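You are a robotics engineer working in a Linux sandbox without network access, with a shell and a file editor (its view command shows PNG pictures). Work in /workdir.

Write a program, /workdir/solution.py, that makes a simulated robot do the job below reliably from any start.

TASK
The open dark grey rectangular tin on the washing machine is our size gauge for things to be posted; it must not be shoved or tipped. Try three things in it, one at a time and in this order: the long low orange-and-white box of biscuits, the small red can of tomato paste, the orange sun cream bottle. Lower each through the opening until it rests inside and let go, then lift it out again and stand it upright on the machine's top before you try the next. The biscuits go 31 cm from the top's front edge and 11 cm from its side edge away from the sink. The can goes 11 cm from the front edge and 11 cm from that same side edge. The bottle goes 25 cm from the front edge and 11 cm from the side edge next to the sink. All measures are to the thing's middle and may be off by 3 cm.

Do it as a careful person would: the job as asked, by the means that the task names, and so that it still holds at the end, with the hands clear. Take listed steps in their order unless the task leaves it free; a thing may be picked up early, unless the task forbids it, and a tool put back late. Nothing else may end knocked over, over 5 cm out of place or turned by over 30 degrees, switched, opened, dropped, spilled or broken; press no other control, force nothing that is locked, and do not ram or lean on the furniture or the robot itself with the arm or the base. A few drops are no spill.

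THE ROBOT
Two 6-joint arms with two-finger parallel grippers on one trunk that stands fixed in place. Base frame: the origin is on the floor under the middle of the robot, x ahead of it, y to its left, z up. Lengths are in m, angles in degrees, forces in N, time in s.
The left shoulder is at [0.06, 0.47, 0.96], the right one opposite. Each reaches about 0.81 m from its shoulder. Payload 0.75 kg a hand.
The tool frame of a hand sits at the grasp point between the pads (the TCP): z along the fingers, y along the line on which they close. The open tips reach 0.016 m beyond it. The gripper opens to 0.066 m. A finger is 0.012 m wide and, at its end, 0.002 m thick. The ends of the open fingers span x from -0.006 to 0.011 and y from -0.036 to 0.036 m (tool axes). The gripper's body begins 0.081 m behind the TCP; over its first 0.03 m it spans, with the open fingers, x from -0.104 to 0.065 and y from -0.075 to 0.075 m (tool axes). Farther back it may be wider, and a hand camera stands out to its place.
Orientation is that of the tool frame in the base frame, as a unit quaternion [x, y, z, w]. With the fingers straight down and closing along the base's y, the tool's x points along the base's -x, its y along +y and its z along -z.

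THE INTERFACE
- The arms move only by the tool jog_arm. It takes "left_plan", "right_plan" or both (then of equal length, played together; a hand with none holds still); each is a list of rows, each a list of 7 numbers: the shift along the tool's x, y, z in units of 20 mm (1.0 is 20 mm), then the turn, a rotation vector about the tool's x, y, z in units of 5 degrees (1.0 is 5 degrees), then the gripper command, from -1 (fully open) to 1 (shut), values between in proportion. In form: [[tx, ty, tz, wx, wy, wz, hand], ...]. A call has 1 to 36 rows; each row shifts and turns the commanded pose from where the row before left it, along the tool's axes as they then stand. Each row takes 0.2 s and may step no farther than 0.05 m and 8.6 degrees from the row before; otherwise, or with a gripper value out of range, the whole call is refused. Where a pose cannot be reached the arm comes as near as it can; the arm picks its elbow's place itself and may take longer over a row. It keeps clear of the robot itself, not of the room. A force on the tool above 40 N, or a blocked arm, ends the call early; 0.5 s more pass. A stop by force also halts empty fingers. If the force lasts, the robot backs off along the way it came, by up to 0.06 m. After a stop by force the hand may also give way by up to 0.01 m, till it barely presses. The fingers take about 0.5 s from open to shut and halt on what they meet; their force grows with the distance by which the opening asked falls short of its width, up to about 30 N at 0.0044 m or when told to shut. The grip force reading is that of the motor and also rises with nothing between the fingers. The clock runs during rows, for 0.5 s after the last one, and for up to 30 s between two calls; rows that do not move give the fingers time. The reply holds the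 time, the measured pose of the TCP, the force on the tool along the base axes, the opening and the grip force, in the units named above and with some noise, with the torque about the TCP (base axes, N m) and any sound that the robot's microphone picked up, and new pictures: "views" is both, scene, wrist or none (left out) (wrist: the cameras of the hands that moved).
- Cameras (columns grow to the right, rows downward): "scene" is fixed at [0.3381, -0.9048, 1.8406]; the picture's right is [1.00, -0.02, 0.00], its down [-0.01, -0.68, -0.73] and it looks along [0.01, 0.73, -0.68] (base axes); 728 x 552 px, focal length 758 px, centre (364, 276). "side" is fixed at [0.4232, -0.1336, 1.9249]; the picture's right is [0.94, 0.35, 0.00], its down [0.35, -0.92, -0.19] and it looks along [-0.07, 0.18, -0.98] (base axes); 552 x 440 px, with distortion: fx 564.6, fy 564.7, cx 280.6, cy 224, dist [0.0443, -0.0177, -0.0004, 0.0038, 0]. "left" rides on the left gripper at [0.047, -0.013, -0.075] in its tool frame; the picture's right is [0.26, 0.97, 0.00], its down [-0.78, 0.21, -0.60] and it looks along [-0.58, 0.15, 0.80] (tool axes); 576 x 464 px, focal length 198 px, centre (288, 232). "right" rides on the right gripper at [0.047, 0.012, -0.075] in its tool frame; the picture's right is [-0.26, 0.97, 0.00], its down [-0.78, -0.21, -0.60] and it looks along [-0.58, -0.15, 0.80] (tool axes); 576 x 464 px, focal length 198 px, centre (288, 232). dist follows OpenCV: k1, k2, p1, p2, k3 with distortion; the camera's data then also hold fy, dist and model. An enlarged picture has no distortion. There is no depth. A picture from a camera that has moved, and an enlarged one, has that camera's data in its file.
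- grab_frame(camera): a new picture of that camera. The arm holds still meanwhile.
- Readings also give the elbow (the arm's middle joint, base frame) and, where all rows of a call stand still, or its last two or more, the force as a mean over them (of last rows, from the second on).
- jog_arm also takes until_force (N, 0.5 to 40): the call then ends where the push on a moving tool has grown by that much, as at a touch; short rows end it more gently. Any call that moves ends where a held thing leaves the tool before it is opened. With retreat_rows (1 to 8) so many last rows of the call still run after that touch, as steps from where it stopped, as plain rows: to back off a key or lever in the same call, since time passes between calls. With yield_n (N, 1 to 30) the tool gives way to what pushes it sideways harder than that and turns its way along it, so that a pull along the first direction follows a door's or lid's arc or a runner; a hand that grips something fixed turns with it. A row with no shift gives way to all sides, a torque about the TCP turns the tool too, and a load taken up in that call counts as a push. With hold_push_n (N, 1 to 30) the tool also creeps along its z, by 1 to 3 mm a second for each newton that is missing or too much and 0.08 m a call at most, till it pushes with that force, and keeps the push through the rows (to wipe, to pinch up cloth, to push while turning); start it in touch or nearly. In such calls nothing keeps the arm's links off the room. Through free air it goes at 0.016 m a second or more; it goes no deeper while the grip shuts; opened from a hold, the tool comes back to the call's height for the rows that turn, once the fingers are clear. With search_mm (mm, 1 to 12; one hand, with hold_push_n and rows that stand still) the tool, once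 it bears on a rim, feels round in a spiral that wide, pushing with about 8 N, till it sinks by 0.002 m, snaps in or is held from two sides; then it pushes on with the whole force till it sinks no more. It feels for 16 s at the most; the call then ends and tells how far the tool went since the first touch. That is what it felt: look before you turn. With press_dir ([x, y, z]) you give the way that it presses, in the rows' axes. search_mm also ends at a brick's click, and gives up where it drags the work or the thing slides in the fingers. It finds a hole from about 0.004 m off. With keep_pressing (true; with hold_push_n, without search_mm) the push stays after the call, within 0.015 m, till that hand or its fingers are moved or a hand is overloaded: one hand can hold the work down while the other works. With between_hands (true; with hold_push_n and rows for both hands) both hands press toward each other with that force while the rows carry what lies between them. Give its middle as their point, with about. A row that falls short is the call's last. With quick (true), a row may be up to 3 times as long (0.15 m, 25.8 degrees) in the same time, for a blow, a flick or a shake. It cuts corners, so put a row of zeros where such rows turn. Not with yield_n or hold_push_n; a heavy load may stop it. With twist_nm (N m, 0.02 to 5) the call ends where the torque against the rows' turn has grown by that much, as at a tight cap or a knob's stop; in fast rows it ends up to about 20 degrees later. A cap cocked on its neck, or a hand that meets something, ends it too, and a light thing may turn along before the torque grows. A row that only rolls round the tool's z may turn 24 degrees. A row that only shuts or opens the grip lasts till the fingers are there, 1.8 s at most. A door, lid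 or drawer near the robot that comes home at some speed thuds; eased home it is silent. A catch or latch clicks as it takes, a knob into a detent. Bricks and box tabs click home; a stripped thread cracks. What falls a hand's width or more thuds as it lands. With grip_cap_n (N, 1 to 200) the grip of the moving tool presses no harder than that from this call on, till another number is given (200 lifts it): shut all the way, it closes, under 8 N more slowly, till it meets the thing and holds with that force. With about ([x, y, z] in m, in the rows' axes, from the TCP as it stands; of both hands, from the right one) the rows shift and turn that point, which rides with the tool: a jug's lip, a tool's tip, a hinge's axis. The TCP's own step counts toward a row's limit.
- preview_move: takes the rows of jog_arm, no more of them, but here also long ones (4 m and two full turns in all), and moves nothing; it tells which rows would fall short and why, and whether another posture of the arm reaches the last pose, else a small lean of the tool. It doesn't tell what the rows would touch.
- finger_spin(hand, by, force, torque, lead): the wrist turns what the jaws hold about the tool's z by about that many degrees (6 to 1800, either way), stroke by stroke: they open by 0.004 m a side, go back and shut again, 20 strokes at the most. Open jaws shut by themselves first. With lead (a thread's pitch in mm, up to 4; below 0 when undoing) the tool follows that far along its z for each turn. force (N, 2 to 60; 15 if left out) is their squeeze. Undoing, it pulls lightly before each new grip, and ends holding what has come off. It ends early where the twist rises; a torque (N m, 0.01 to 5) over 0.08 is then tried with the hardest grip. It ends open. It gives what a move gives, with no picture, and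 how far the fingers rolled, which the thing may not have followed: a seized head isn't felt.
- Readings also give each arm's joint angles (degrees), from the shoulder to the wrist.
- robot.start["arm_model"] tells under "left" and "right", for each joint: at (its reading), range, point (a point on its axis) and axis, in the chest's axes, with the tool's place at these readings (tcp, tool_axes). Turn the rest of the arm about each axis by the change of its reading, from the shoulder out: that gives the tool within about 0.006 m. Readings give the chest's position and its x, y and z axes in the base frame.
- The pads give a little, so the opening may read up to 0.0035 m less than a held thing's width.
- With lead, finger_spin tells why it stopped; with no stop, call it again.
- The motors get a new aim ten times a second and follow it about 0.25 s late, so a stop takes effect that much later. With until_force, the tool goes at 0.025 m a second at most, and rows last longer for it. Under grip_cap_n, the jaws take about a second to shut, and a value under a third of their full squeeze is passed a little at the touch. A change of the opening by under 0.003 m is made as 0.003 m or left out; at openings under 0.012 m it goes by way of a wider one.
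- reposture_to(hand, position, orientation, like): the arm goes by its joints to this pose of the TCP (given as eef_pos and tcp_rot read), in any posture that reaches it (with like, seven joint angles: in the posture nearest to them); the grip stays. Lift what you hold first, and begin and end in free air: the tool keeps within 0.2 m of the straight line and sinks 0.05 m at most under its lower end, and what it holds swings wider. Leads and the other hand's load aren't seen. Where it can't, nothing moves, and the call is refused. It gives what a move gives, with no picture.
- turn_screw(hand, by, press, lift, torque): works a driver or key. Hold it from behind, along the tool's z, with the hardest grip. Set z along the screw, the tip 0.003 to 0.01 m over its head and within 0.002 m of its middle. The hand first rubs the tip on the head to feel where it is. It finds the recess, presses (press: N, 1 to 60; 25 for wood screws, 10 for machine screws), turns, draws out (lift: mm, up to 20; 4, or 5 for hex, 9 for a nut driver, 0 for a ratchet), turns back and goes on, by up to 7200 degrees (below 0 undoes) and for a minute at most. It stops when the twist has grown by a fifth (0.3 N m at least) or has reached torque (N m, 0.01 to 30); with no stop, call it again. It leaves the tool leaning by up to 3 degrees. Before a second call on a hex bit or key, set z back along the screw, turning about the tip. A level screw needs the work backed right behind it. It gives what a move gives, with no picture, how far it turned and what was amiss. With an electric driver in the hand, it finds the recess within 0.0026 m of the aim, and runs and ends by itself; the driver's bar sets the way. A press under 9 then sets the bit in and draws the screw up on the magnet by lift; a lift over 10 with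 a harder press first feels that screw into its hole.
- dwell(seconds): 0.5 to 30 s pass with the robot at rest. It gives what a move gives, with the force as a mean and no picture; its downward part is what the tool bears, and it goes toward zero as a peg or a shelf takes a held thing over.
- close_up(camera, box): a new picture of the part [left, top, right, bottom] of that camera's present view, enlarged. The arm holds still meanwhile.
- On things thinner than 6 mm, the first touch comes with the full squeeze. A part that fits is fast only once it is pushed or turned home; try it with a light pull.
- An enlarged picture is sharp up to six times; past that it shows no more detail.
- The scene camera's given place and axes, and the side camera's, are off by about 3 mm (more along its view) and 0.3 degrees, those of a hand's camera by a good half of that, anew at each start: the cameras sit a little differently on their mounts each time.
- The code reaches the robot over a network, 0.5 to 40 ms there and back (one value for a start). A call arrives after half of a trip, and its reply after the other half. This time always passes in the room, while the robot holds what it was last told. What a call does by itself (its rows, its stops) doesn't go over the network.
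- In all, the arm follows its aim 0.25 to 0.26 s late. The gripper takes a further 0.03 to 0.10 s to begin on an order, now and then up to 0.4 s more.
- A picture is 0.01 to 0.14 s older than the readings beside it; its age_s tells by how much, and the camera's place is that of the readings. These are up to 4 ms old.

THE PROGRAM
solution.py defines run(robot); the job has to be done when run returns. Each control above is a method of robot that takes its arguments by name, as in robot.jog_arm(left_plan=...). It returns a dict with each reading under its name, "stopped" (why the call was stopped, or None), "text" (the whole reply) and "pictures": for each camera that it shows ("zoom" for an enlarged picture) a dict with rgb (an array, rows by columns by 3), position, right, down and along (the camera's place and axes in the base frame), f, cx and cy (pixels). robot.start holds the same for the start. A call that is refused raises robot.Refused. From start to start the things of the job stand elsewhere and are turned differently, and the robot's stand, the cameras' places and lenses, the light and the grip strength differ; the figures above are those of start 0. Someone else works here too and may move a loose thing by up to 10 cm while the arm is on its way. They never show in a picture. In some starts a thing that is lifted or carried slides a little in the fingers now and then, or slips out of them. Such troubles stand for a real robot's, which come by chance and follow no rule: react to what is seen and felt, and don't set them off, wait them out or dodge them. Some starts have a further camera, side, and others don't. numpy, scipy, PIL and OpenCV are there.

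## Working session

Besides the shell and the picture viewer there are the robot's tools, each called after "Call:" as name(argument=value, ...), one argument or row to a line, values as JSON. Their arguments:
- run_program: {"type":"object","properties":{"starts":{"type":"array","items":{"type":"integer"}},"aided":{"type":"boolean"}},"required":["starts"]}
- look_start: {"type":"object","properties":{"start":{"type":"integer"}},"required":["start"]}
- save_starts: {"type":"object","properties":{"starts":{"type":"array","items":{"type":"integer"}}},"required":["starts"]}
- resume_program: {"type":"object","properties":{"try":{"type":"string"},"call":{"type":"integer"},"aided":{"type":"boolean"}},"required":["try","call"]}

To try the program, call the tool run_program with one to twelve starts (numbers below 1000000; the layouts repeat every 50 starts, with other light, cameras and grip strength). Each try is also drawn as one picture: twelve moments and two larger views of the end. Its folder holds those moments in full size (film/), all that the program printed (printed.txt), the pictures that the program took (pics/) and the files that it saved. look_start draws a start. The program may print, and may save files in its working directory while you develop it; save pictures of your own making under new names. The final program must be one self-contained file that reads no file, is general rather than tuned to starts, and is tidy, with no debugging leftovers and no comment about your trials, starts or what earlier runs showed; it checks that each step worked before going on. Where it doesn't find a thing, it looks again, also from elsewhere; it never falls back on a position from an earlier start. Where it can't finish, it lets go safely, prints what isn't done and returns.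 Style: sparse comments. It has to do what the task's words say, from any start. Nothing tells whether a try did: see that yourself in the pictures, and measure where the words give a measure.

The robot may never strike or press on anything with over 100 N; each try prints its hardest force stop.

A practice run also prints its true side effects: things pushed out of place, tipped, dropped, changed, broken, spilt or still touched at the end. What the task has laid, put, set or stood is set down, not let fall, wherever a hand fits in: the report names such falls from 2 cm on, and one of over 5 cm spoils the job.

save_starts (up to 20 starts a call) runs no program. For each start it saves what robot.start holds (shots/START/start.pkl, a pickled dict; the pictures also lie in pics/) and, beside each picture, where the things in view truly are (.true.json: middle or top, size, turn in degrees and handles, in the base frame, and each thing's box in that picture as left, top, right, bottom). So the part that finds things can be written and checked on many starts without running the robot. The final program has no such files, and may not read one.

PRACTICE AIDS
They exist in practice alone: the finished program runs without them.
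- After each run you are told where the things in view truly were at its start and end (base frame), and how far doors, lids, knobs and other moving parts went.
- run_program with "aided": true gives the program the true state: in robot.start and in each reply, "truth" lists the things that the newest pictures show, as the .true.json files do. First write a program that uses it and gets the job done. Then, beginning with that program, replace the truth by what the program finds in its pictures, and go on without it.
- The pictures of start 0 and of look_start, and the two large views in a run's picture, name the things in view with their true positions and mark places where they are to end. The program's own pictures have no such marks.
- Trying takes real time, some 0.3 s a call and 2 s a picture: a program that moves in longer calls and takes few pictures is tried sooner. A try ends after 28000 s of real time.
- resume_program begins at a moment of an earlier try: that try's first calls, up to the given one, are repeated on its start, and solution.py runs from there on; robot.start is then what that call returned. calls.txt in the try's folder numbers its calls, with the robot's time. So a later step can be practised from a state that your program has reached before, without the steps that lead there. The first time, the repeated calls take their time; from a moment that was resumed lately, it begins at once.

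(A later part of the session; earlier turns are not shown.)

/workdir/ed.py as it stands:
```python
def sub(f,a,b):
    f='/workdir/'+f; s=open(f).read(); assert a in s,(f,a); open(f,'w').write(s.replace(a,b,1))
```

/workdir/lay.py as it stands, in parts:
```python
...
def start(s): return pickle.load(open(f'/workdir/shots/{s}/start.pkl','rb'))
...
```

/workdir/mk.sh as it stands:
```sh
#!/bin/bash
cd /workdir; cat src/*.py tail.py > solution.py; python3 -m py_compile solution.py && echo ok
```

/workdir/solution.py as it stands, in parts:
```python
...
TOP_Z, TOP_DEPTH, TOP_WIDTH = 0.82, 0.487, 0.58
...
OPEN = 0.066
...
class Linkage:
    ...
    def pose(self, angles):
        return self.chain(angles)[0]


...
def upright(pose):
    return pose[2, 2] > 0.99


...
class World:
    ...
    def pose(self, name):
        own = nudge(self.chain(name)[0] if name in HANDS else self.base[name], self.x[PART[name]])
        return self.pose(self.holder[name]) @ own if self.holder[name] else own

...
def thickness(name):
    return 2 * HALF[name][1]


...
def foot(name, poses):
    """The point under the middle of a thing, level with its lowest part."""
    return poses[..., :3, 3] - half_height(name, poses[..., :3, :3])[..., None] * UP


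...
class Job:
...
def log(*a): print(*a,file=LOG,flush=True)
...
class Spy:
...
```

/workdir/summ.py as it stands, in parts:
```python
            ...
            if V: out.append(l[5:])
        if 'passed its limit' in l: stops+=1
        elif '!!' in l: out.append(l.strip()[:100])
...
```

```bash
cd /workdir && d=$(ls -d runs/* | tail -1); grep -v "clear " $d/log.txt | sed 's/| top.*| can/| can/; s/| bot.*//' | cut -c1-200 | sed -n '/PLAN/,$p' | head -90
```

```text
PLAN c15 t415 can shift left cost 7.5 pitch -94 level -2 lean 7
    c17 t434.6 r n55 tcp [ 125.8 -223.  1147.1] lag [ 1.   5.4 -3.  -0.5 -0.  -0.4] str 0.461 w 65.7 gf 0 F 14 q -16.8 91.5 tau 2.9 1.4 P -4
    c18 t435.9 l n3 tcp [ 124.3  231.6 1151.4] lag [-0.3  3.   1.4  0.   0.2 -0. ] str 0.465 w 41.8 gf 0 F 13 q -18.2 90.8 tau 1.9 1.6 P -2
    c20 t448.2 l n56 tcp [401.3  55.9 984.2] lag [-2.4  3.   4.5 -0.5  0.2 -0.2] str 0.597 w 41.8 gf 0 F 11 q 45.2 34.1 tau -1.9 2.1 P 4
LOOK 3 c24 t449.2 cpu 0.1 left [-3.4 -1.8  3.4  0.2  0.   0.2] 29/0.87  | can 12/0.86 e(-4 2 0) 
  creep from 103.3 to 45.0
    c25 t450.2 l n1 tcp [399.5  53.8 981.5] lag [-5.4  3.6  2.3  0.3  0.7 -0.3] str 0.597 w 41.8 gf 0 F 31 q 45.8 34.1 tau -3.4 -1.8 P 6
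    c26 t451.1 l n1 tcp [403.6  51.1 958.8] lag [-4.9  1.8  4.7 -0.3  0.3 -0.2] str 0.596 w 41.8 gf 0 F 7 q 47.7 35.0 tau -2.5 0.6 P 5
    c27 t451.9 l n1 tcp [404.7  51.9 945.2] lag [-4.1  1.4  6.9 -0.5  0.5 -0.1] str 0.592 w 41.8 gf 0 F 11 q 47.9 37.4 tau -2.7 2.4 P 7
    c28 t452.6 l n1 tcp [404.7  53.2 932.2] lag [-3.5  2.1  3.5 -0.2  0.4  0.2] str 0.590 w 41.8 gf 0 F 12 q 48.0 39.6 tau -1.3 2.0 P 2
  crept to 48.3 (45.0) in 4, off [0.8 0.5 0.  0.4 0.3 0.3]
LOOK 4 c32 t453.6 cpu 0.2 left [-0.  -0.9 -0.2  0.   0.1 -0. ] 27/0.91  | can 11/0.90 e(-5 2 0) 
  creep from 47.3 to 15.0
    c33 t454.6 l n1 tcp [404.5  52.7 915.2] lag [-2.6  2.6  3.6 -0.2  0.5 -0. ] str 0.586 w 41.8 gf 0 F 13 q 48.2 42.5 tau -1.1 2.1 P 2
    c34 t455.4 l n1 tcp [403.1  54.1 900.2] lag [-3.2  4.2 -1.8  0.1  0.9  0.2] str 0.583 w 41.8 gf 0 F 17 q 48.3 45.2 tau -0.0 2.1 P -2
  crept to 16.3 (15.0) in 2, off [-0.3  1.4 -0.   1.   0.9  0.1]
LOOK 5 c38 t456.4 cpu 0.2 left [ 0.  -0.4  0.2  0.  -0.   0.1] 23/0.96  | can 11/0.92 e(-5 2 -0) 
  creep from 16.4 to -4.0
    c39 t457.4 l n1 tcp [403.4  52.9 891. ] lag [-2.9  4.2 -1.5  0.3  0.8 -0. ] str 0.580 w 41.8 gf 0 F 16 q 48.4 46.8 tau -0.4 2.2 P -1
    c40 t458.1 l n1 tcp [402.6  51.9 882.7] lag [-3.4  3.4 -4.4  0.3  0.8 -0. ] str 0.578 w 42.3 gf 2 F 24 q 48.4 48.3 tau 0.3 2.9 P -2
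    c41 t458.9 l n1 tcp [402.4  52.  882.2] lag [-3.9  2.9 -2.9  0.1  0.7 -0. ] str 0.577 w 42.6 gf 2 F 29 q 48.2 48.8 tau -0.9 4.2 P 3
    c42 t459.6 l n1 tcp [402.5  51.8 882.4] lag [-4.3  2.2  1.2  0.1  0.7 -0. ] str 0.576 w 42.8 gf 2 F 27 q 48.1 48.9 tau -2.3 4.6 P 8
    c43 t460.3 l n1 tcp [402.1  52.3 882.9] lag [-3.9  3.8 -4.2  0.1  0.7 -0. ] str 0.578 w 42.3 gf 1 F 16 q 48.1 48.9 tau -2.1 -1.1 P 2
  crept to -1.0 (-4.0) in 5, off [-0.8 -0.5 -0.   0.4  0.4 -0.1]
  slide [10.9 25.7  1.  -1.3 -7.4 -0.1]
   !! call 44 stopped in row 1 (left hand): the held thing left the tool; the commanded pose is now the measured one []
    c44 t461.3 l n1 tcp [402.3  52.4 883.6] lag [0. 0. 0. 0. 0. 0.] str 0.573 w 41.7 gf 0 F 2 q 47.8 49.4 tau 0.2 -0.3 P -5
    c45 t462.0 l n1 tcp [402.7  54.9 882.3] lag [-2.5 -4.5  2.8 -0.3  0.3  0. ] str 0.564 w 43.0 gf 4 F 26 q 45.9 53.0 tau -2.2 4.6 P 7
    c46 t462.7 l n1 tcp [404.4  60.5 882.2] lag [-5.  -7.9  3.7 -1.   0.1 -0.3] str 0.556 w 43.0 gf 4 F 26 q 43.4 57.6 tau -1.0 4.2 P 3
    c47 t463.4 l n1 tcp [408.7  68.2 882. ] lag [-5.1 -8.8  6.3 -0.9  0.3 -0.3] str 0.549 w 43.0 gf 5 F 26 q 42.1 59.8 tau -2.3 4.9 P 8
    c48 t464.2 l n1 tcp [412.4  75.7 882. ] lag [-4.4 -8.1  6.9 -1.1  0.1 -0.3] str 0.542 w 43.0 gf 5 F 24 q 40.2 63.4 tau -1.7 4.5 P 6
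    c49 t464.9 l n1 tcp [413.4  76.7 882.2] lag [-3.7 -8.7  8.6 -1.1  0.2 -0.4] str 0.541 w 43.0 gf 5 F 17 q 40.1 63.5 tau -3.0 3.9 P 9
    c50 t465.6 l n1 tcp [412.8  77.2 881.9] lag [-4.  -9.1  8.1 -1.5 -0.1 -0.4] str 0.539 w 43.0 gf 5 F 25 q 39.6 64.5 tau -2.8 5.2 P 10
  slid, off [-0.1 -0.8 -2.  -0.4 -0.2 -0. ]
   truth [('can', [0.414, 0.071, 0.85], -38.0, 90), ('bottle', [0.312, -0.114, 0.895], -95.0, 0), ('tin', [0.414, 0.074, 0.87], 92.0, 0)]
  slide [  1.   -1.1   2.    0.4   0.  -49.4]
    c53 t466.4 l n1 tcp [413.9  79.  882.2] lag [-3.  -7.2  7.9 -1.3 -0.1  0.3] str 0.540 w 43.3 gf 5 F 9 q 39.5 64.7 tau -1.4 2.0 P 3
    c54 t467.3 l n1 tcp [415.2  80.3 882.2] lag [-1.2 -4.6 11.1 -0.9 -0.5  0.3] str 0.539 w 43.3 gf 5 F 8 q 39.5 64.7 tau -3.9 2.2 P 11
    c55 t468.1 l n1 tcp [415.5  80.9 882.3] lag [ 0.5 -1.6 10.1 -0.5 -0.7  0.5] str 0.541 w 43.0 gf 5 F 21 q 39.4 64.7 tau -3.8 -1.3 P 7
    c56 t468.8 l n1 tcp [415.2  80.3 882.4] lag [ 1.6  0.6 11.  -0.6 -0.6  0.8] str 0.541 w 43.0 gf 4 F 8 q 39.5 64.6 tau -4.5 2.4 P 13
    c57 t469.5 l n1 tcp [414.9  78.6 882.7] lag [ 2.4  1.5  9.2 -0.6 -0.7  0.9] str 0.543 w 42.8 gf 3 F 21 q 39.6 64.2 tau -3.6 -1.4 P 7
    c58 t470.3 l n1 tcp [414.7  76.8 882.8] lag [ 3.1  1.1 10.4 -0.6 -0.7  0.6] str 0.543 w 42.4 gf 3 F 10 q 40.0 63.6 tau -4.6 3.0 P 14
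    c59 t471.0 l n1 tcp [413.2  77.2 882.7] lag [ 2.3  1.9  7.8 -0.5 -0.5  0.9] str 0.544 w 42.6 gf 3 F 20 q 40.0 63.6 tau -2.8 -1.6 P 4
    c60 t471.7 l n1 tcp [412.7  76.4 882.9] lag [ 1.4  1.7 10.5 -0.5 -0.4  0.9] str 0.544 w 42.4 gf 3 F 15 q 40.0 63.5 tau -4.6 0.3 P 11
    c61 t472.5 l n1 tcp [412.5  75.6 883. ] lag [ 0.4  1.3  9.4 -0.5 -0.4  0.6] str 0.545 w 42.8 gf 3 F 17 q 40.0 63.5 tau -4.1 -0.3 P 9
    c62 t473.2 l n1 tcp [412.6  75.5 883. ] lag [-0.5  0.9  9.3 -0.6 -0.3  0.6] str 0.545 w 42.8 gf 3 F 23 q 40.0 63.5 tau -4.1 -1.4 P 8
    c63 t473.9 l n1 tcp [413.3  74.8 882.8] lag [-0.6 -0.3  9.4 -0.4 -0.2  0.4] str 0.545 w 42.6 gf 3 F 24 q 40.5 62.7 tau -4.1 -1.6 P 8
  slid, off [-0.5 -1.3 -1.1  0.2  0.1 -0.1]
   truth [('can', [0.412, 0.072, 0.85], -83.0, 90), ('bottle', [0.312, -0.114, 0.895], -95.0, 0), ('tin', [0.414, 0.074, 0.87], 92.0, 0)]
  creep from 0.0 to 60.0
   !! call 66 stopped in row 2 (left hand): the held thing left the tool; the commanded pose is now the measured one []
    c66 t475.4 l n1 tcp [415.6  73.3 887.7] lag [0. 0. 0. 0. 0. 0.] str 0.548 w 41.7 gf 0 F 1 q 40.4 61.8 tau -0.2 0.1 P -3
    c67 t476.1 l n1 tcp [413.6  75.5 892.2] lag [ -2.3   3.5 -17.3   1.4   1.1  -0.1] str 0.550 w 41.7 gf 0 F 8 q 40.0 61.8 tau 3.7 -2.4 P -18
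    c68 t477.0 l n1 tcp [414.6  74.1 917.7] lag [ -1.    2.7 -16.8   1.5   1.   -0.3] str 0.557 w 41.7 gf 0 F 8 q 39.3 58.0 tau 3.6 -2.5 P -17
    c69 t477.9 l n1 tcp [413.5  74.1 940.8] lag [ -1.1   2.2 -18.7   1.6   1.2  -0.1] str 0.565 w 41.7 gf 0 F 8 q 38.7 54.6 tau 4.0 -2.6 P -19
    c70 t478.6 l n1 tcp [413.6  73.9 947.3] lag [ -0.9   1.5 -17.2   1.7   1.2  -0. ] str 0.565 w 41.7 gf 0 F 8 q 38.5 53.9 tau 4.2 -1.5 P -18
  crept to 64.5 (60.0) in 5, off [ 0.3 -0.9 -0.   0.2  0.   0.1]
LOOK 6 c74 t479.7 cpu 0.2 left [ 0.2  0.4 -0.6 -0.   0.1  0. ] 25/0.96  | can 15/0.91 e(-4 3 1) 
FALLEN can in tin frame [ -1.3   2.5 -19. ] axis [-7.3 99.7 -0. ] true tilt 90 cpu 7
PLAN c74 t480 can laid left cost 10.3 roll -2 pitch -93 depth 30
    c75 t488.2 l n3 tcp [414.   73.  950.2] lag [ -0.7   0.2 -13.6   1.    0.8  -0. ] str 0.565 w 61.6 gf 0 F 17 q 38.1 53.8 tau 4.3 -0.1 P -18
    c76 t490.5 l n9 tcp [406.7  74.4 988. ] lag [-0.  -0.3  8.3 -0.8 -0.6 -0. ] str 0.575 w 61.6 gf 0 F 11 q 37.6 47.5 tau -2.0 2.3 P 5
LOOK 7 c80 t491.5 cpu 0.1 left [ 0.3  0.2  0.1  0.1 -0.1 -0. ] 30/0.95  | can 15/0.91 e(-4 3 1) 
  creep from 126.7 to 45.0
    c81 t492.8 l n1 tcp [406.6  74.1 964. ] lag [-0.2 -0.9  9.2 -0.7 -0.5  0.2] str 0.567 w 61.6 gf 0 F 10 q 37.8 51.8 tau -1.9 2.3 P 5
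    c82 t493.7 l n1 tcp [407.1  73.7 940.4] lag [ 0.2 -1.7 10.7 -1.  -0.7  0.1] str 0.560 w 61.6 gf 0 F 9 q 38.0 55.9 tau -2.4 2.3 P 6
    c83 t494.4 l n1 tcp [406.8  74.  922. ] lag [ 0.1 -2.2 10.2 -1.  -0.6  0.1] str 0.555 w 61.6 gf 0 F 8 q 38.8 58.0 tau -2.3 2.1 P 6
    c84 t495.1 l n1 tcp [406.6  74.6 912.5] lag [-0.1 -2.  10.3 -1.  -0.6  0.2] str 0.552 w 61.6 gf 0 F 7 q 39.0 59.6 tau -2.1 1.9 P 5
    c85 t496.0 l n1 tcp [407.1  75.3 906.7] lag [ 0.4 -1.3  9.8 -1.  -0.6  0.2] str 0.551 w 61.6 gf 0 F 5 q 39.2 60.2 tau -2.7 1.5 P 6
  crept to 45.8 (45.0) in 5, off [ 0.4  0.7  0.  -0.  -0.   0.1]
LOOK 8 c89 t497.0 cpu 0.1 left [-0.3 -0.1  0.   0.1  0.2 -0.1] 23/0.94  | can 13/0.88 e(-4 3 1) 
  creep from 44.9 to 27.0
    c90 t498.0 l n1 tcp [407.8  74.6 897.8] lag [ 1.5 -1.2 10.  -0.8 -0.7  0.2] str 0.549 w 61.6 gf 0 F 7 q 39.9 60.7 tau -2.5 2.1 P 6
    c91 t498.8 l n1 tcp [407.9  74.3 891.8] lag [ 2.4 -1.5  9.4 -0.6 -0.7  0.2] str 0.548 w 61.6 gf 0 F 8 q 40.3 61.2 tau -1.8 2.0 P 4
    c92 t499.5 l n1 tcp [406.2  74.8 887.5] lag [ 1.6 -1.1  7.8 -0.4 -0.5  0.2] str 0.546 w 61.6 gf 0 F 8 q 40.3 62.0 tau -2.0 2.1 P 5
  crept to 26.7 (27.0) in 3, off [-0.6  0.3 -0.   0.4  0.2  0. ]
    c93 t500.7 l n3 tcp [406.   74.8 887.1] lag [ 1.4 -1.1  7.4 -0.4 -0.5  0.2] str 0.546 w 61.6 gf 0 F 8 q 40.4 62.0 tau -2.2 2.0 P 5
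LOOK 9 c97 t501.7 cpu 0.1 left [ 0.1 -0.2  0.2 -0.  -0.   0.1] 18/0.95  | can 11/0.83 e(-4 3 1) 
  creep from 26.0 to 0.0
    c98 t502.7 l n1 tcp [406.1  73.3 878.2] lag [ 0.8 -2.1 10.6 -0.7 -0.5  0.2] str 0.543 w 61.6 gf 0 F 8 q 40.7 63.2 tau -2.2 2.1 P 5
    c99 t503.4 l n1 tcp [406.5  73.5 869.6] lag [ 0.6 -2.9 10.3 -0.7 -0.5  0.1] str 0.542 w 61.6 gf 0 F 6 q 41.1 64.1 tau -2.0 1.8 P 4
    c100 t504.1 l n1 tcp [406.3  74.2 865. ] lag [ 0.1 -3.  10.2 -0.8 -0.5 -0.1] str 0.541 w 61.6 gf 0 F 8 q 41.4 64.6 tau -2.7 2.3 P 7
    c101 t504.8 l n1 tcp [406.6  74.3 863. ] lag [-0.  -3.1 10.5 -0.9 -0.6 -0.1] str 0.540 w 61.6 gf 0 F 8 q 41.4 64.9 tau -2.7 2.4 P 7
    c102 t505.6 l n1 tcp [406.9  74.7 859.7] lag [ 0.1 -2.8  9.2 -1.  -0.6 -0.2] str 0.540 w 61.6 gf 0 F 5 q 41.7 65.0 tau -2.5 1.6 P 6
  crept to -1.1 (0.0) in 5, off [ 0.1  0.2 -0.  -0.2 -0.  -0.1]
    c103 t507.7 l n7 tcp [407.1  74.7 859.4] lag [ 0.3 -2.8  8.9 -0.9 -0.7 -0.2] str 0.540 w 53.6 gf 33 F 9 q 41.8 65.0 tau -3.7 0.7 P 9
  creep from 0.0 to 25.0
    c104 t508.6 l n1 tcp [406.9  74.8 864.2] lag [ -4.8   2.7 -17.3   1.4   1.4  -0.4] str 0.545 w 53.6 gf 33 F 11 q 41.7 64.1 tau 3.8 -3.3 P -19
    c105 t509.3 l n1 tcp [406.8  75.3 881.5] lag [ -5.1   3.3 -23.3   1.8   1.7  -0.2] str 0.549 w 53.6 gf 33 F 10 q 40.8 62.4 tau 5.2 -3.1 P -23
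    c106 t510.1 l n1 tcp [407.6  74.2 888.2] lag [ -4.5   2.6 -22.7   1.7   1.7  -0.2] str 0.550 w 53.6 gf 33 F 11 q 40.4 61.7 tau 5.6 -3.3 P -24
```

```bash
cd /workdir && cat > x3_tail.py <<'EOF'

# development only: lets go of the held thing at random moments, to exercise the recovery
BUDGET={'biscuits':0,'can':3,'bottle':2}
_init=Job.__init__
def init(s,robot):
    global JOB,RND
    _init(s,robot);JOB=s;RND=np.random.default_rng(int(abs(robot.start['left_eef_pos'][0])*1e4)+SEED)
Job.__init__=init
SEED=1
_get=Spy.__getattr__
def get(s,n):
    f=_get(s,n)
    if n!='jog_arm': return f
    def g(**k):
        for h,a in JOB.arms.items():
            rows=k.get(h+'_plan')
            if rows and a.holding and BUDGET[a.holding] and upright(JOB.world.pose(a.holding)):
                z=foot(a.holding,JOB.world.pose(a.holding))[2]-TOP_Z
                if z>.035 and RND.random()<(len(rows)+3)/70:
                    BUDGET[a.holding]-=1;i=RND.integers(min(len(rows),22));op=1-2*(thickness(a.holding)+.002)/OPEN
                    if i: f(**{**k,h+'_plan':rows[:i]})
                    r=f(**{**k,h+'_plan':[[0]*6+[op]]*3+[[0]*6+[1]]*6})
                    log('SAY let fall',a.holding,'from about %.0f mm at'%((z+r[h+'_eef_pos'][2]-a.reading[2,3])*1e3),r[h+'_eef_pos'])
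                    k={**k,h+'_plan':rows[i:]}
        return f(**k)
    return g
Spy.__getattr__=get
EOF
./mk.sh && cat x3_tail.py >> solution.py && python3 - <<'EOF'
from ed import sub
sub('summ.py',"        if 'passed its limit' in l","        if l.startswith('FALLEN'): out.append('   '+l)\n        if l.startswith('SAY let'): plans.append('!')\n        if 'left the tool' in l: continue\n        if 'passed its limit' in l")
EOF
```

```text
ok
```

Call:
run_program(
  starts=[26,27,28,29,30],
  aided=true,
)

```text
start 26: the program ran to its end; ended at 2940 s after 2332 calls; force stops 0; side effects: dark box was pushed out of place; tomato paste tin was dropped, not set down; sun cream was dropped, not set down; picture: runs/021_start26/film.png
truly, at the start (base frame, m): box of biscuits middle [0.479, 0.305, 0.857], turned -90.0 degrees; dark box top [0.425, 0.096, 0.824], turned -87.0 degrees; washer top top [0.554, 0.125, 0.82], turned -180.0 degrees; tin middle [0.583, 0.023, 0.855], turned 153.0 degrees; sun cream bottle middle [0.336, -0.092, 0.895], turned 138.0 degrees; biscuit tin middle [0.425, 0.096, 0.87], turned -87.0 degrees; drinking water tap lever middle [0.585, -0.37, 0.926], turned to 0.0 degrees (shut 0.0, open 80.0); washing machine soap drawer middle [0.373, 0.302, 0.714], slid to 0.0 (shut 0.0, open 0.15); washing machine programme dial middle [0.298, 0.11, 0.724], turned to 0.0 degrees (shut 0.0, open 315.0)
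truly, at the end (base frame, m): box of biscuits middle [0.622, 0.302, 0.857], turned 12.0 degrees; dark box top [0.52, -0.074, 0.824], turned -92.0 degrees; washer top top [0.554, 0.125, 0.82], turned -180.0 degrees; tin middle [0.423, 0.304, 0.855], turned -99.0 degrees; sun cream bottle middle [0.545, -0.093, 0.886], turned 101.0 degrees
truly, parts that move: drinking water tap lever turns from 0 (shut) to 80 (open) degrees: 0 at the start, 0 to 0 on the way, 0 at the end; washing machine soap drawer slides from 0 (shut) to 150 (open) mm: 0 at the start, 0 to 0 on the way, 0 at the end; washing machine programme dial turns from 0 (shut) to 315 (open) degrees: 0 at the start, 0 to 0 on the way, 0 at the end; washing machine no-spin key slides from 0 (shut) to 3 (open) mm: -0 at the start, -0 to -0 on the way, -0 at the end; washing machine cold wash key slides from 0 (shut) to 3 (open) mm: -0 at the start, -0 to -0 on the way, -0 at the end; washing machine start key slides from 0 (shut) to 3 (open) mm: -0 at the start, -0 to -0 on the way, -0 at the end; washing machine power key slides from 0 (shut) to 3 (open) mm: -0 at the start, -0 to -0 on the way, -0 at the end; washer water valve turns from 0 (shut) to 90 (open) degrees: 90 at the start, 90 to 90 on the way, 90 at the end
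Starting afresh with the can: the can slipped out of the fingers.
Starting afresh with the can: the can slipped out of the fingers.
Starting afresh with the can: the can slipped out of the fingers.
Starting afresh with the can: the can slipped out of the fingers.
Starting afresh with the bottle: the bottle slipped out of the fingers.
Starting afresh with the bottle: the bottle slipped out of the fingers.
Starting afresh with the bottle: things stand otherwise than planned for.
Starting afresh with the bottle: not everything is to be seen.
Starting afresh with the bottle: not everything is to be seen.
Starting afresh with the bottle: not everything is to be seen.
Not done: the biscuits isn't at its place.
Not done: the can isn't at its place.
Not done: the bottle wasn't tried in the tin.

start 27: the program ran to its end; ended at 3571 s after 1112 calls; force stops 0; side effects: tomato paste tin on the floor; picture: runs/021_start27/film.png
truly, at the start (base frame, m): box of biscuits middle [0.513, 0.308, 0.857], turned -90.0 degrees; dark box top [0.409, 0.031, 0.824], turned -98.0 degrees; washer top top [0.504, 0.074, 0.82], turned -180.0 degrees; tin middle [0.584, -0.185, 0.855], turned -80.0 degrees; sun cream bottle middle [0.342, -0.118, 0.895], turned 26.0 degrees; biscuit tin middle [0.409, 0.031, 0.87], turned -98.0 degrees; washing machine programme dial middle [0.248, 0.059, 0.724], turned to 0.0 degrees (shut 0.0, open 315.0); washing machine cold wash key middle [0.258, -0.058, 0.695], slid to -0.0 (shut 0.0, open 0.003); washing machine soap drawer middle [0.323, 0.252, 0.714], slid to 0.0 (shut 0.0, open 0.15)
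truly, at the end (base frame, m): box of biscuits middle [0.577, 0.259, 0.857], turned -4.0 degrees; dark box top [0.409, 0.031, 0.824], turned -97.0 degrees; washer top top [0.504, 0.074, 0.82], turned -180.0 degrees; tin middle [0.083, -0.277, 0.027], turned -177.0 degrees; sun cream bottle middle [0.342, -0.118, 0.895], turned 26.0 degrees
truly, parts that move: washing machine programme dial turns from 0 (shut) to 315 (open) degrees: 0 at the start, 0 to 0 on the way, 0 at the end; washing machine cold wash key slides from 0 (shut) to 3 (open) mm: -0 at the start, -0 to -0 on the way, -0 at the end; washing machine soap drawer slides from 0 (shut) to 150 (open) mm: 0 at the start, 0 to 0 on the way, 0 at the end; drinking water tap lever turns from 0 (shut) to 80 (open) degrees: 0 at the start, 0 to 0 on the way, 0 at the end; washing machine no-spin key slides from 0 (shut) to 3 (open) mm: -0 at the start, -0 to -0 on the way, -0 at the end; washing machine start key slides from 0 (shut) to 3 (open) mm: -0 at the start, -0 to -0 on the way, -0 at the end; washing machine power key slides from 0 (shut) to 3 (open) mm: -0 at the start, -0 to -0 on the way, -0 at the end; washer water valve turns from 0 (shut) to 90 (open) degrees: 90 at the start, 90 to 90 on the way, 90 at the end
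Starting afresh with the can: the can slipped out of the fingers.
Starting afresh with the can: not everything is to be seen.
Starting afresh with the can: not everything is to be seen.
Starting afresh with the can: not everything is to be seen.
Starting afresh with the can: not everything is to be seen.
Starting afresh with the can: not everything is to be seen.
Starting afresh with the can: not everything is to be seen.
Starting afresh with the can: not everything is to be seen.
Starting afresh with the can: not everything is to be seen.
Starting afresh with the can: not everything is to be seen.
Starting afresh with the can: not everything is to be seen.
Starting afresh with the can: not everything is to be seen.
Starting afresh with the can: not everything is to be seen.
Starting afresh with the can: not everything is to be seen.
Starting afresh with the can: not everything is to be seen.
Starting afresh with the can: not everything is to be seen.
Starting afresh with the can: not everything is to be seen.
Starting afresh with the can: not everything is to be seen.
Starting afresh with the can: not everything is to be seen.
Starting afresh with the can: not everything is to be seen.
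Not done: the can wasn't tried in the tin.
Not done: the bottle wasn't tried in the tin.

start 28: the program ran to its end; ended at 1656 s after 1782 calls; force stops 0; side effects: sun cream was dropped, not set down; tomato paste tin was dropped, not set down; sun cream bottle was let fall 17 cm into its place; picture: runs/021_start28/film.png
truly, at the start (base frame, m): box of biscuits middle [0.553, 0.229, 0.857], turned -90.0 degrees; dark box top [0.396, 0.105, 0.824], turned -40.0 degrees; washer top top [0.554, 0.074, 0.82], turned 180.0 degrees; tin middle [0.569, -0.064, 0.855], turned -76.0 degrees; sun cream bottle middle [0.5, -0.188, 0.895], turned 17.0 degrees; biscuit tin middle [0.396, 0.105, 0.87], turned -40.0 degrees; washing machine programme dial middle [0.298, 0.059, 0.724], turned to 0.0 degrees (shut 0.0, open 315.0); washing machine soap drawer middle [0.373, 0.252, 0.714], slid to 0.0 (shut 0.0, open 0.15); washing machine cold wash key middle [0.308, -0.058, 0.695], slid to -0.0 (shut 0.0, open 0.003); washing machine no-spin key middle [0.308, -0.094, 0.695], slid to -0.0 (shut 0.0, open 0.003); washing machine start key middle [0.308, -0.13, 0.695], slid to -0.0 (shut 0.0, open 0.003); washing machine power key middle [0.308, -0.166, 0.695], slid to -0.0 (shut 0.0, open 0.003)
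truly, at the end (base frame, m): box of biscuits middle [0.619, 0.251, 0.857], turned -26.0 degrees; dark box top [0.391, 0.091, 0.824], turned -37.0 degrees; washer top top [0.554, 0.074, 0.82], turned 180.0 degrees; tin middle [0.425, 0.255, 0.855], turned 83.0 degrees; sun cream bottle middle [0.388, 0.088, 0.847], turned 50.0 degrees; biscuit tin middle [0.391, 0.091, 0.87], turned -37.0 degrees
truly, parts that move: washing machine programme dial turns from 0 (shut) to 315 (open) degrees: 0 at the start, 0 to 0 on the way, 0 at the end; washing machine soap drawer slides from 0 (shut) to 150 (open) mm: 0 at the start, 0 to 0 on the way, 0 at the end; washing machine cold wash key slides from 0 (shut) to 3 (open) mm: -0 at the start, -0 to -0 on the way, -0 at the end; washing machine no-spin key slides from 0 (shut) to 3 (open) mm: -0 at the start, -0 to -0 on the way, -0 at the end; washing machine start key slides from 0 (shut) to 3 (open) mm: -0 at the start, -0 to -0 on the way, -0 at the end; washing machine power key slides from 0 (shut) to 3 (open) mm: -0 at the start, -0 to -0 on the way, -0 at the end; drinking water tap lever turns from 0 (shut) to 80 (open) degrees: 0 at the start, 0 to 0 on the way, 0 at the end; washer water valve turns from 0 (shut) to 90 (open) degrees: 90 at the start, 90 to 90 on the way, 90 at the end
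Starting afresh with the can: the can slipped out of the fingers.
Starting afresh with the can: the can slipped out of the fingers.
Starting afresh with the can: the can slipped out of the fingers.
Starting afresh with the bottle: the bottle slipped out of the fingers.
Not done: the bottle isn't at its place.

start 29: the program ran to its end; ended at 1185 s after 1132 calls; force stops 15, the hardest at 40 N; side effects: none; picture: runs/021_start29/film.png
truly, at the start (base frame, m): box of biscuits middle [0.501, 0.246, 0.857], turned -90.0 degrees; dark box top [0.454, 0.037, 0.824], turned -50.0 degrees; washer top top [0.504, 0.074, 0.82], turned 180.0 degrees; tin middle [0.434, -0.165, 0.855], turned -74.0 degrees; sun cream bottle middle [0.341, -0.164, 0.895], turned 129.0 degrees; biscuit tin middle [0.454, 0.037, 0.87], turned -50.0 degrees; washing machine soap drawer middle [0.323, 0.252, 0.714], slid to 0.0 (shut 0.0, open 0.15); washing machine programme dial middle [0.248, 0.059, 0.724], turned to 0.0 degrees (shut 0.0, open 315.0); washing machine cold wash key middle [0.258, -0.058, 0.695], slid to -0.0 (shut 0.0, open 0.003); box of cocoa middle [0.677, 0.07, 0.877], turned 180.0 degrees
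truly, at the end (base frame, m): box of biscuits middle [0.572, 0.253, 0.857], turned -43.0 degrees; dark box top [0.467, 0.041, 0.824], turned -53.0 degrees; washer top top [0.504, 0.074, 0.82], turned 180.0 degrees; tin middle [0.375, 0.253, 0.855], turned -127.0 degrees; sun cream bottle middle [0.513, -0.105, 0.895], turned -177.0 degrees
truly, parts that move: washing machine soap drawer slides from 0 (shut) to 150 (open) mm: 0 at the start, 0 to 0 on the way, 0 at the end; washing machine programme dial turns from 0 (shut) to 315 (open) degrees: 0 at the start, 0 to 0 on the way, 0 at the end; washing machine cold wash key slides from 0 (shut) to 3 (open) mm: -0 at the start, -0 to -0 on the way, -0 at the end; washing machine no-spin key slides from 0 (shut) to 3 (open) mm: -0 at the start, -0 to -0 on the way, -0 at the end; washing machine start key slides from 0 (shut) to 3 (open) mm: -0 at the start, -0 to -0 on the way, -0 at the end; washing machine power key slides from 0 (shut) to 3 (open) mm: -0 at the start, -0 to -0 on the way, -0 at the end; washer water valve turns from 0 (shut) to 90 (open) degrees: 90 at the start, 90 to 90 on the way, 90 at the end; drinking water tap lever turns from 0 (shut) to 80 (open) degrees: 0 at the start, 0 to 0 on the way, 0 at the end
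Starting afresh with the can: the can slipped out of the fingers.
Starting afresh with the can: the can slipped out of the fingers.
Starting afresh with the can: the can slipped out of the fingers.
All three were tried in the tin and stand at their places.

start 30: the program ran to its end; ended at 1455 s after 1215 calls; force stops 7, the hardest at 40 N; side effects: none; picture: runs/021_start30/film.png
truly, at the start (base frame, m): box of biscuits middle [0.423, 0.244, 0.857], turned -90.0 degrees; dark box top [0.493, 0.02, 0.824], turned 164.0 degrees; washer top top [0.554, 0.024, 0.82], turned -180.0 degrees; tin middle [0.602, -0.12, 0.855], turned -140.0 degrees; sun cream bottle middle [0.37, -0.192, 0.895], turned 118.0 degrees; biscuit tin middle [0.493, 0.02, 0.87], turned 164.0 degrees; washing machine programme dial middle [0.298, 0.01, 0.724], turned to 0.0 degrees (shut 0.0, open 315.0); washing machine cold wash key middle [0.308, -0.107, 0.695], slid to -0.0 (shut 0.0, open 0.003); washing machine no-spin key middle [0.308, -0.144, 0.695], slid to -0.0 (shut 0.0, open 0.003); washing machine start key middle [0.308, -0.179, 0.695], slid to -0.0 (shut 0.0, open 0.003); washing machine soap drawer middle [0.373, 0.202, 0.714], slid to 0.0 (shut 0.0, open 0.15); washing machine power key middle [0.308, -0.216, 0.695], slid to -0.0 (shut 0.0, open 0.003)
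truly, at the end (base frame, m): box of biscuits middle [0.623, 0.202, 0.857], turned -5.0 degrees; dark box top [0.488, 0.008, 0.824], turned 163.0 degrees; washer top top [0.554, 0.024, 0.82], turned -180.0 degrees; tin middle [0.504, 0.004, 0.85], turned 166.0 degrees; sun cream bottle middle [0.37, -0.192, 0.895], turned 118.0 degrees
truly, parts that move: washing machine programme dial turns from 0 (shut) to 315 (open) degrees: 0 at the start, 0 to 0 on the way, 0 at the end; washing machine cold wash key slides from 0 (shut) to 3 (open) mm: -0 at the start, -0 to -0 on the way, -0 at the end; washing machine no-spin key slides from 0 (shut) to 3 (open) mm: -0 at the start, -0 to -0 on the way, -0 at the end; washing machine start key slides from 0 (shut) to 3 (open) mm: -0 at the start, -0 to -0 on the way, -0 at the end; washing machine soap drawer slides from 0 (shut) to 150 (open) mm: 0 at the start, 0 to 0 on the way, 0 at the end; washing machine power key slides from 0 (shut) to 3 (open) mm: -0 at the start, -0 to -0 on the way, -0 at the end; drinking water tap lever turns from 0 (shut) to 80 (open) degrees: 0 at the start, 0 to 0 on the way, 0 at the end; washer water valve turns from 0 (shut) to 90 (open) degrees: 90 at the start, 90 to 90 on the way, 90 at the end
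Starting afresh with the can: the can slipped out of the fingers.
Starting afresh with the can: the can slipped out of the fingers.
Not done: the can wasn't tried in the tin.
Not done: the bottle wasn't tried in the tin.
```

```bash
cd /workdir; python3 summ.py 021 | cut -c1-250
```

```text
== 021_start26 stops 0 lean err [3.9 3.8 2.5] xy 4.2 bis>tL12 bis>gL13 can>hR12 can>tL7 ! can>tL2 ! can>sL9 can>sL11 can>lL10 can>hL6 can>tL2 ! can>sL4 can>sL16 can>lL20 can>lL30 can>hL5 can>tL2 can>gL1 bot>tL3 ! bot>tL5 ! bot>sL3 bot>sL3 bot>sL4 bot
SAY let fall can from about 38 mm at [0.4365, 0.0985, 0.9199] (look 36)
SAY c308 Starting afresh with the can: the can slipped out of the fingers. (look 36)
!! call 375 None ['heard: thud']
SAY let fall can from about 147 mm at [0.4316, 0.1087, 1.0238] (look 44)
SAY c376 Starting afresh with the can: the can slipped out of the fingers. (look 44)
   tin moved by look 45: ([0.431, 0.085, 0.87], -85.0)
   FALLEN can in tin frame [-42.4 -23.9 -19. ] axis [-98.3 -18.6  -0. ] true tilt 90 cpu 9
   tin moved by look 51: ([0.434, 0.085, 0.87], -84.0)
   FALLEN can in tin frame [-19.5 -27.7 -19. ] axis [-99.9  -4.1  -0. ] true tilt 90 cpu 10
   FALLEN can in tin frame [  0.6   0.3 -19. ] axis [-17.  -98.5   0.1] true tilt 90 cpu 6
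   FALLEN can in tin frame [225.2  -5.7 -22.6] axis [ 28.6 -95.8   0.2] true tilt 90 cpu 2
SAY let fall can from about 86 mm at [0.4392, 0.0869, 0.9622] (look 78)
SAY c712 Starting afresh with the can: the can slipped out of the fingers. (look 78)
   tin moved by look 79: ([0.43, 0.09, 0.87], -85.0)
   FALLEN can in tin frame [38.8 19.2 -2. ] axis [70.3 38.  60.2] true tilt 54 cpu 8
   tin moved by look 85: ([0.428, 0.092, 0.87], -85.0)
   FALLEN can in tin frame [ 36.2  31.4 -19. ] axis [99.3 11.6  0.3] true tilt 90 cpu 9
   FALLEN can in tin frame [  4.5  12.  -19. ] axis [43.2 90.2 -0.2] true tilt 90 cpu 8
SAY c891 Starting afresh with the can: the can slipped out of the fingers. (look 93)
   FALLEN can in tin frame [ -7.2  12.9 -19. ] axis [49.9 86.6 -0.2] true tilt 90 cpu 8
   FALLEN can in tin frame [218.  -14.4 -22. ] axis [99.  14.2  0.3] true tilt 90 cpu 3
!! call 1245 None ['heard: thud']
SAY let fall bottle from about 143 mm at [0.4176, 0.0505, 1.0708] (look 136)
SAY c1246 Starting afresh with the bottle: the bottle slipped out of the fingers. (look 136)
!! call 1322 None ['heard: thud']
SAY let fall bottle from about 136 mm at [0.4292, 0.0957, 1.0607] (look 145)
SAY c1323 Starting afresh with the bottle: the bottle slipped out of the fingers. (look 145)
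   tin moved by look 146: ([0.436, 0.085, 0.87], -85.0)
   FALLEN bottle in tin frame [-40.9 -23.2  22.4] axis [-57.7 -37.2  72.7] true tilt 43 cpu 11
   tin moved by look 152: ([0.439, 0.077, 0.87], -86.0)
   FALLEN bottle in tin frame [-42.4 -21.8  21.1] axis [-56.1 -42.   71.4] true tilt 44 cpu 10
   tin moved by look 156: ([0.447, 0.068, 0.87], -85.0)
   FALLEN bottle in tin frame [-48.6 -28.2  19.8] axis [-53.2 -44.4  72.1] true tilt 44 cpu 10
   tin moved by look 160: ([0.451, 0.059, 0.87], -85.0)
   FALLEN bottle in tin frame [-47.7 -20.4  20. ] axis [-54.4 -43.7  71.6] true tilt 44 cpu 10
   tin moved by look 164: ([0.457, 0.055, 0.87], -85.0)
   FALLEN bottle in tin frame [-44.2 -20.7  20.9] axis [-51.2 -47.6  71.5] true tilt 44 cpu 10
   tin moved by look 168: ([0.464, 0.044, 0.87], -85.0)
   FALLEN bottle in tin frame [-54.1 -22.2  21.1] axis [-52.7 -44.4  72.4] true tilt 44 cpu 10
   tin moved by look 172: ([0.473, 0.034, 0.87], -85.0)
   FALLEN bottle in tin frame [-53.2 -27.9  20.3] axis [-52.2 -44.   73.1] true tilt 43 cpu 10
   tin moved by look 176: ([0.483, 0.023, 0.87], -85.0)
   FALLEN bottle in tin frame [-53.9 -26.9  20.1] axis [-52.1 -44.8  72.6] true tilt 43 cpu 10
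   tin moved by look 180: ([0.494, 0.012, 0.87], -86.0)
   FALLEN bottle in tin frame [-51.5 -27.1  19. ] axis [-54.6 -45.7  70.2] true tilt 46 cpu 10
   tin moved by look 184: ([0.504, 0.002, 0.87], -86.0)
   FALLEN bottle in tin frame [-41.7 -20.9  20.5] axis [-54.  -44.8  71.2] true tilt 45 cpu 10
   tin moved by look 191: ([0.512, -0.007, 0.87], -87.0)
   FALLEN bottle in tin frame [-49.8 -21.6  21.9] axis [-55.6 -39.8  73. ] true tilt 43 cpu 11
   tin moved by look 195: ([0.522, -0.014, 0.87], -86.0)
   FALLEN bottle in tin frame [-47.9 -27.9  19.7] axis [-56.1 -41.4  71.7] true tilt 44 cpu 9
   tin moved by look 199: ([0.522, -0.033, 0.87], -89.0)
   FALLEN bottle in tin frame [-19.8 -28.1  16.9] axis [-75.2 -17.6  63.5] true tilt 51 cpu 10
   tin moved by look 206: ([0.522, -0.064, 0.87], -90.0)
   FALLEN bottle in tin frame [51.5  5.  16.7] axis [ 19.5 -75.3  62.8] true tilt 51 cpu 9
   tin moved by look 210: ([0.52, -0.074, 0.87], -92.0)
   FALLEN bottle in tin frame [49.3 -3.7 15.7] axis [ 26.3 -74.2  61.7] true tilt 52 cpu 9
SAY c2189 Starting afresh with the bottle: things stand otherwise than planned for. (look 211)
SAY c2236 Starting afresh with the bottle: not everything is to be seen. (look 218)
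SAY c2283 Starting afresh with the bottle: not everything is to be seen. (look 225)
SAY c2330 Starting afresh with the bottle: not everything is to be seen. (look 232)
SAY c2332 Not done: the biscuits isn't at its place. (look 232)
SAY c2332 Not done: the can isn't at its place. (look 232)
SAY c2332 Not done: the bottle wasn't tried in the tin. (look 232)
== 021_start27 stops 0 lean err [1.1 1.  0.8] xy 2.9 bis>tL12 bis>gL12 can>hR8
SAY c214 Starting afresh with the can: the can slipped out of the fingers. (look 25)
SAY c262 Starting afresh with the can: not everything is to be seen. (look 32)
SAY c310 Starting afresh with the can: not everything is to be seen. (look 39)
SAY c358 Starting afresh with the can: not everything is to be seen. (look 46)
SAY c405 Starting afresh with the can: not everything is to be seen. (look 53)
SAY c452 Starting afresh with the can: not everything is to be seen. (look 60)
SAY c499 Starting afresh with the can: not everything is to be seen. (look 67)
SAY c546 Starting afresh with the can: not everything is to be seen. (look 74)
SAY c593 Starting afresh with the can: not everything is to be seen. (look 81)
SAY c640 Starting afresh with the can: not everything is to be seen. (look 88)
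SAY c687 Starting afresh with the can: not everything is to be seen. (look 95)
SAY c734 Starting afresh with the can: not everything is to be seen. (look 102)
SAY c781 Starting afresh with the can: not everything is to be seen. (look 109)
SAY c828 Starting afresh with the can: not everything is to be seen. (look 116)
SAY c875 Starting afresh with the can: not everything is to be seen. (look 123)
SAY c922 Starting afresh with the can: not everything is to be seen. (look 130)
SAY c969 Starting afresh with the can: not everything is to be seen. (look 137)
SAY c1016 Starting afresh with the can: not everything is to be seen. (look 144)
SAY c1063 Starting afresh with the can: not everything is to be seen. (look 151)
SAY c1110 Starting afresh with the can: not everything is to be seen. (look 158)
SAY c1112 Not done: the can wasn't tried in the tin. (look 158)
SAY c1112 Not done: the bottle wasn't tried in the tin. (look 158)
== 021_start28 stops 0 lean err [3.7 3.3 2.8] xy 6.9 bis>tL11 bis>gL14 can>hR4 can>tL4 ! can>sL11 can>lL22 can>hL5 can>tL2 ! can>tL3 ! can>tL2 can>gL2 bot>tR4 bot>gR4 ! bot>sL5 bot>sL3 bot>sL3 bot>sL3 bot>sL3 bot>sL3 bot>sL2 bot>sL3 bot>sL3 bot>sL3 b
!! call 291 None ['heard: thud']
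SAY let fall can from about 130 mm at [0.3971, 0.1007, 1.0062] (look 34)
SAY c292 Starting afresh with the can: the can slipped out of the fingers. (look 34)
   tin moved by look 35: ([0.388, 0.111, 0.87], -41.0)
   FALLEN can in tin frame [ 38.6  28.  -19. ] axis [99.9  3.9  0. ] true tilt 90 cpu 7
   tin moved by look 41: ([0.385, 0.103, 0.87], -37.0)
   FALLEN can in tin frame [ -1.8  17.  -19. ] axis [13.7 99.1 -0. ] true tilt 90 cpu 6
   FALLEN can in tin frame [  66.9 -146.7  -23. ] axis [ 68.5 -72.8  -0. ] true tilt 90 cpu 2
!! call 564 None ['heard: thud']
SAY let fall can from about 127 mm at [0.3817, 0.1, 0.9995] (look 63)
SAY c565 Starting afresh with the can: the can slipped out of the fingers. (look 63)
!! call 630 None ['heard: thud']
SAY let fall can from about 136 mm at [0.3808, 0.0895, 1.0098] (look 71)
SAY c631 Starting afresh with the can: the can slipped out of the fingers. (look 71)
!! call 957 None ['heard: thud']
SAY let fall bottle from about 183 mm at [0.4294, 0.0602, 1.1033] (look 109)
SAY c959 Starting afresh with the bottle: the bottle slipped out of the fingers. (look 109)
   tin moved by look 110: ([0.393, 0.097, 0.87], -36.0)
   FALLEN bottle in tin frame [ -1.3 -10.8 -23. ] axis [-97.   24.2  -0. ] true tilt 90 cpu 8
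   FALLEN bottle in tin frame [ -3.5   1.2 -23. ] axis [-99.5  10.   -0. ] true tilt 90 cpu 8
   FALLEN bottle in tin frame [  2.5  -0.4 -23.1] axis [-99.9   3.7  -0.1] true tilt 90 cpu 9
   FALLEN bottle in tin frame [ -0.2   5.8 -23.1] axis [-100.     1.2   -0.1] true tilt 90 cpu 8
   FALLEN bottle in tin frame [  4.3  -3.2 -23.2] axis [-99.9   4.1  -0.1] true tilt 90 cpu 9
   FALLEN bottle in tin frame [  3.2   7.  -23.2] axis [-100.     2.3   -0.2] true tilt 90 cpu 9
   FALLEN bottle in tin frame [  1.3   2.5 -23.3] axis [-100.    -0.1   -0.2] true tilt 90 cpu 9
   FALLEN bottle in tin frame [  3.6   5.2 -23.4] axis [-100.     1.1   -0.3] true tilt 90 cpu 9
   tin moved by look 144: ([0.391, 0.093, 0.87], -37.0)
   FALLEN bottle in tin frame [  2.8  -5.9 -23.4] axis [-100.     0.3   -0.3] true tilt 90 cpu 9
   FALLEN bottle in tin frame [  2.1   0.3 -23.5] axis [-99.9   5.1  -0.3] true tilt 90 cpu 9
   FALLEN bottle in tin frame [  1.   -0.4 -23.5] axis [-99.8   5.7  -0.4] true tilt 90 cpu 9
   FALLEN bottle in tin frame [  0.5   4.1 -23.6] axis [-99.9   5.4  -0.4] true tilt 90 cpu 9
   FALLEN bottle in tin frame [  1.5  -1.9 -23.6] axis [-99.9   5.2  -0.4] true tilt 90 cpu 9
   FALLEN bottle in tin frame [  5.9   8.8 -23.6] axis [-100.     2.3   -0.4] true tilt 90 cpu 10
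   FALLEN bottle in tin frame [  4.3  -6.1 -23.6] axis [-100.    -0.9   -0.4] true tilt 90 cpu 9
   FALLEN bottle in tin frame [  2.3  -0.7 -23.6] axis [-99.9   3.4  -0.5] true tilt 90 cpu 10
   tin moved by look 176: ([0.391, 0.091, 0.87], -37.0)
   FALLEN bottle in tin frame [  2.3   4.5 -23.6] axis [-99.9   5.1  -0.5] true tilt 90 cpu 10
   FALLEN bottle in tin frame [  3.6   2.5 -23.7] axis [-99.9   3.4  -0.5] true tilt 90 cpu 9
SAY c1782 Not done: the bottle isn't at its place. (look 184)
== 021_start29 stops 13 lean err [3.7 3.1 2.4] xy 6.2 bis>tL12 bis>gL13 can>hR3 can>tL3 ! can>tL6 ! can>sL8 can>lL20 can>hL6 can>tL4 ! can>lL34 can>hL6 can>tL4 can>gL3 bot>tR4 bot>gR4
SAY let fall can from about 45 mm at [0.4512, 0.0362, 0.9218] (look 36)
SAY c296 Starting afresh with the can: the can slipped out of the fingers. (look 36)
!! call 366 None ['heard: thud']
SAY let fall can from about 112 mm at [0.4544, 0.0382, 0.9894] (look 43)
SAY c367 Starting afresh with the can: the can slipped out of the fingers. (look 43)
   tin moved by look 44: ([0.459, 0.03, 0.87], -50.0)
   FALLEN can in tin frame [-35.5  -5.6 -19. ] axis [-99.6  -9.3   0. ] true tilt 90 cpu 9
   FALLEN can in tin frame [ -8.4 -13.6 -19. ] axis [ -9.1 -99.6  -0. ] true tilt 90 cpu 9
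   FALLEN can in tin frame [172.5 -26.7 -23.1] axis [ 75.1 -66.   -0. ] true tilt 90 cpu 5
SAY let fall can from about 204 mm at [0.4599, 0.0894, 1.0826] (look 71)
SAY c633 Starting afresh with the can: the can slipped out of the fingers. (look 71)
   tin moved by look 72: ([0.467, 0.041, 0.87], -53.0)
   FALLEN can in tin frame [  0.   12.5 -19. ] axis [-65.2 -75.8   0. ] true tilt 90 cpu 8
   FALLEN can in tin frame [221.4 -47.1 -23.1] axis [-58.4  81.2   0. ] true tilt 90 cpu 5
== 021_start30 stops 5 lean err [1.1 1.  0.9] xy 2.2 bis>tL16 bis>gL16 can>tR14 ! can>tL17 ! can>sL14 can>sL11 can>sL12 can>sL12 can>sL12 can>sL12 can>sR12 can>sL9 can>sR9 can>sL8 can>sR9 can>sL8 can>sR9 can>sL8 can>sR9 can>sL8 can>sR8 can>sL8
SAY let fall can from about 73 mm at [0.4809, 0.0092, 0.9601] (look 27)
SAY c225 Starting afresh with the can: the can slipped out of the fingers. (look 27)
   tin moved by look 28: ([0.495, 0.025, 0.87], 163.0)
SAY let fall can from about 90 mm at [0.4814, 0.024, 0.9728] (look 34)
SAY c284 Starting afresh with the can: the can slipped out of the fingers. (look 34)
   tin moved by look 35: ([0.497, 0.018, 0.87], 165.0)
   FALLEN can in tin frame [ 37.8 -20.5 -18.9] axis [99.7 -7.6  0.2] true tilt 90 cpu 8
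   FALLEN can in tin frame [ 22.8 -12.8 -18.9] axis [ 35.7 -93.4   0.5] true tilt 90 cpu 9
   tin moved by look 45: ([0.494, 0.015, 0.87], 164.0)
   FALLEN can in tin frame [ 22.4 -15.8 -18.9] axis [ 29.  -95.7   0.5] true tilt 90 cpu 9
   FALLEN can in tin frame [ 20.6 -17.1 -18.9] axis [ 27.  -96.3   0.5] true tilt 90 cpu 10
   tin moved by look 53: ([0.489, 0.008, 0.87], 164.0)
   FALLEN can in tin frame [ 22.8 -18.1 -18.8] axis [ 25.4 -96.7   0.5] true tilt 90 cpu 9
   FALLEN can in tin frame [ 20.4 -17.9 -18.8] axis [ 24.1 -97.1   0.5] true tilt 90 cpu 8
   FALLEN can in tin frame [ 20.8 -17.6 -18.8] axis [ 21.4 -97.7   0.5] true tilt 90 cpu 10
   FALLEN can in tin frame [  9.   -9.8 -19. ] axis [ 15.1 -98.9   0.5] true tilt 90 cpu 9
   FALLEN can in tin frame [ 16.6 -11.9 -18.9] axis [ 10.2 -99.5   0.5] true tilt 90 cpu 11
   FALLEN can in tin frame [ 10.9  -2.9 -19. ] axis [ 11.3 -99.4   0.5] true tilt 90 cpu 12
   FALLEN can in tin frame [ 16.  -10.9 -18.9] axis [  6.9 -99.8   0.5] true tilt 90 cpu 12
   FALLEN can in tin frame [  9.3  -0.7 -19. ] axis [  3.9 -99.9   0.5] true tilt 90 cpu 13
   FALLEN can in tin frame [ 16.1  -8.5 -18.9] axis [  6.4 -99.8   0.5] true tilt 90 cpu 12
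   FALLEN can in tin frame [  8.4   3.5 -19. ] axis [  3.2 -99.9   0.5] true tilt 90 cpu 13
   FALLEN can in tin frame [ 15.1  -1.9 -18.9] axis [   3.  -100.     0.5] true tilt 90 cpu 13
   FALLEN can in tin frame [  9.6   5.5 -19. ] axis [  7.4 -99.7   0.6] true tilt 90 cpu 12
   FALLEN can in tin frame [ 14.   -8.9 -18.9] axis [   2.2 -100.     0.5] true tilt 90 cpu 14
   FALLEN can in tin frame [  9.1   7.2 -19. ] axis [   0.8 -100.     0.5] true tilt 90 cpu 14
SAY c1215 Not done: the can wasn't tried in the tin. (look 109)
SAY c1215 Not done: the bottle wasn't tried in the tin. (look 109)
```

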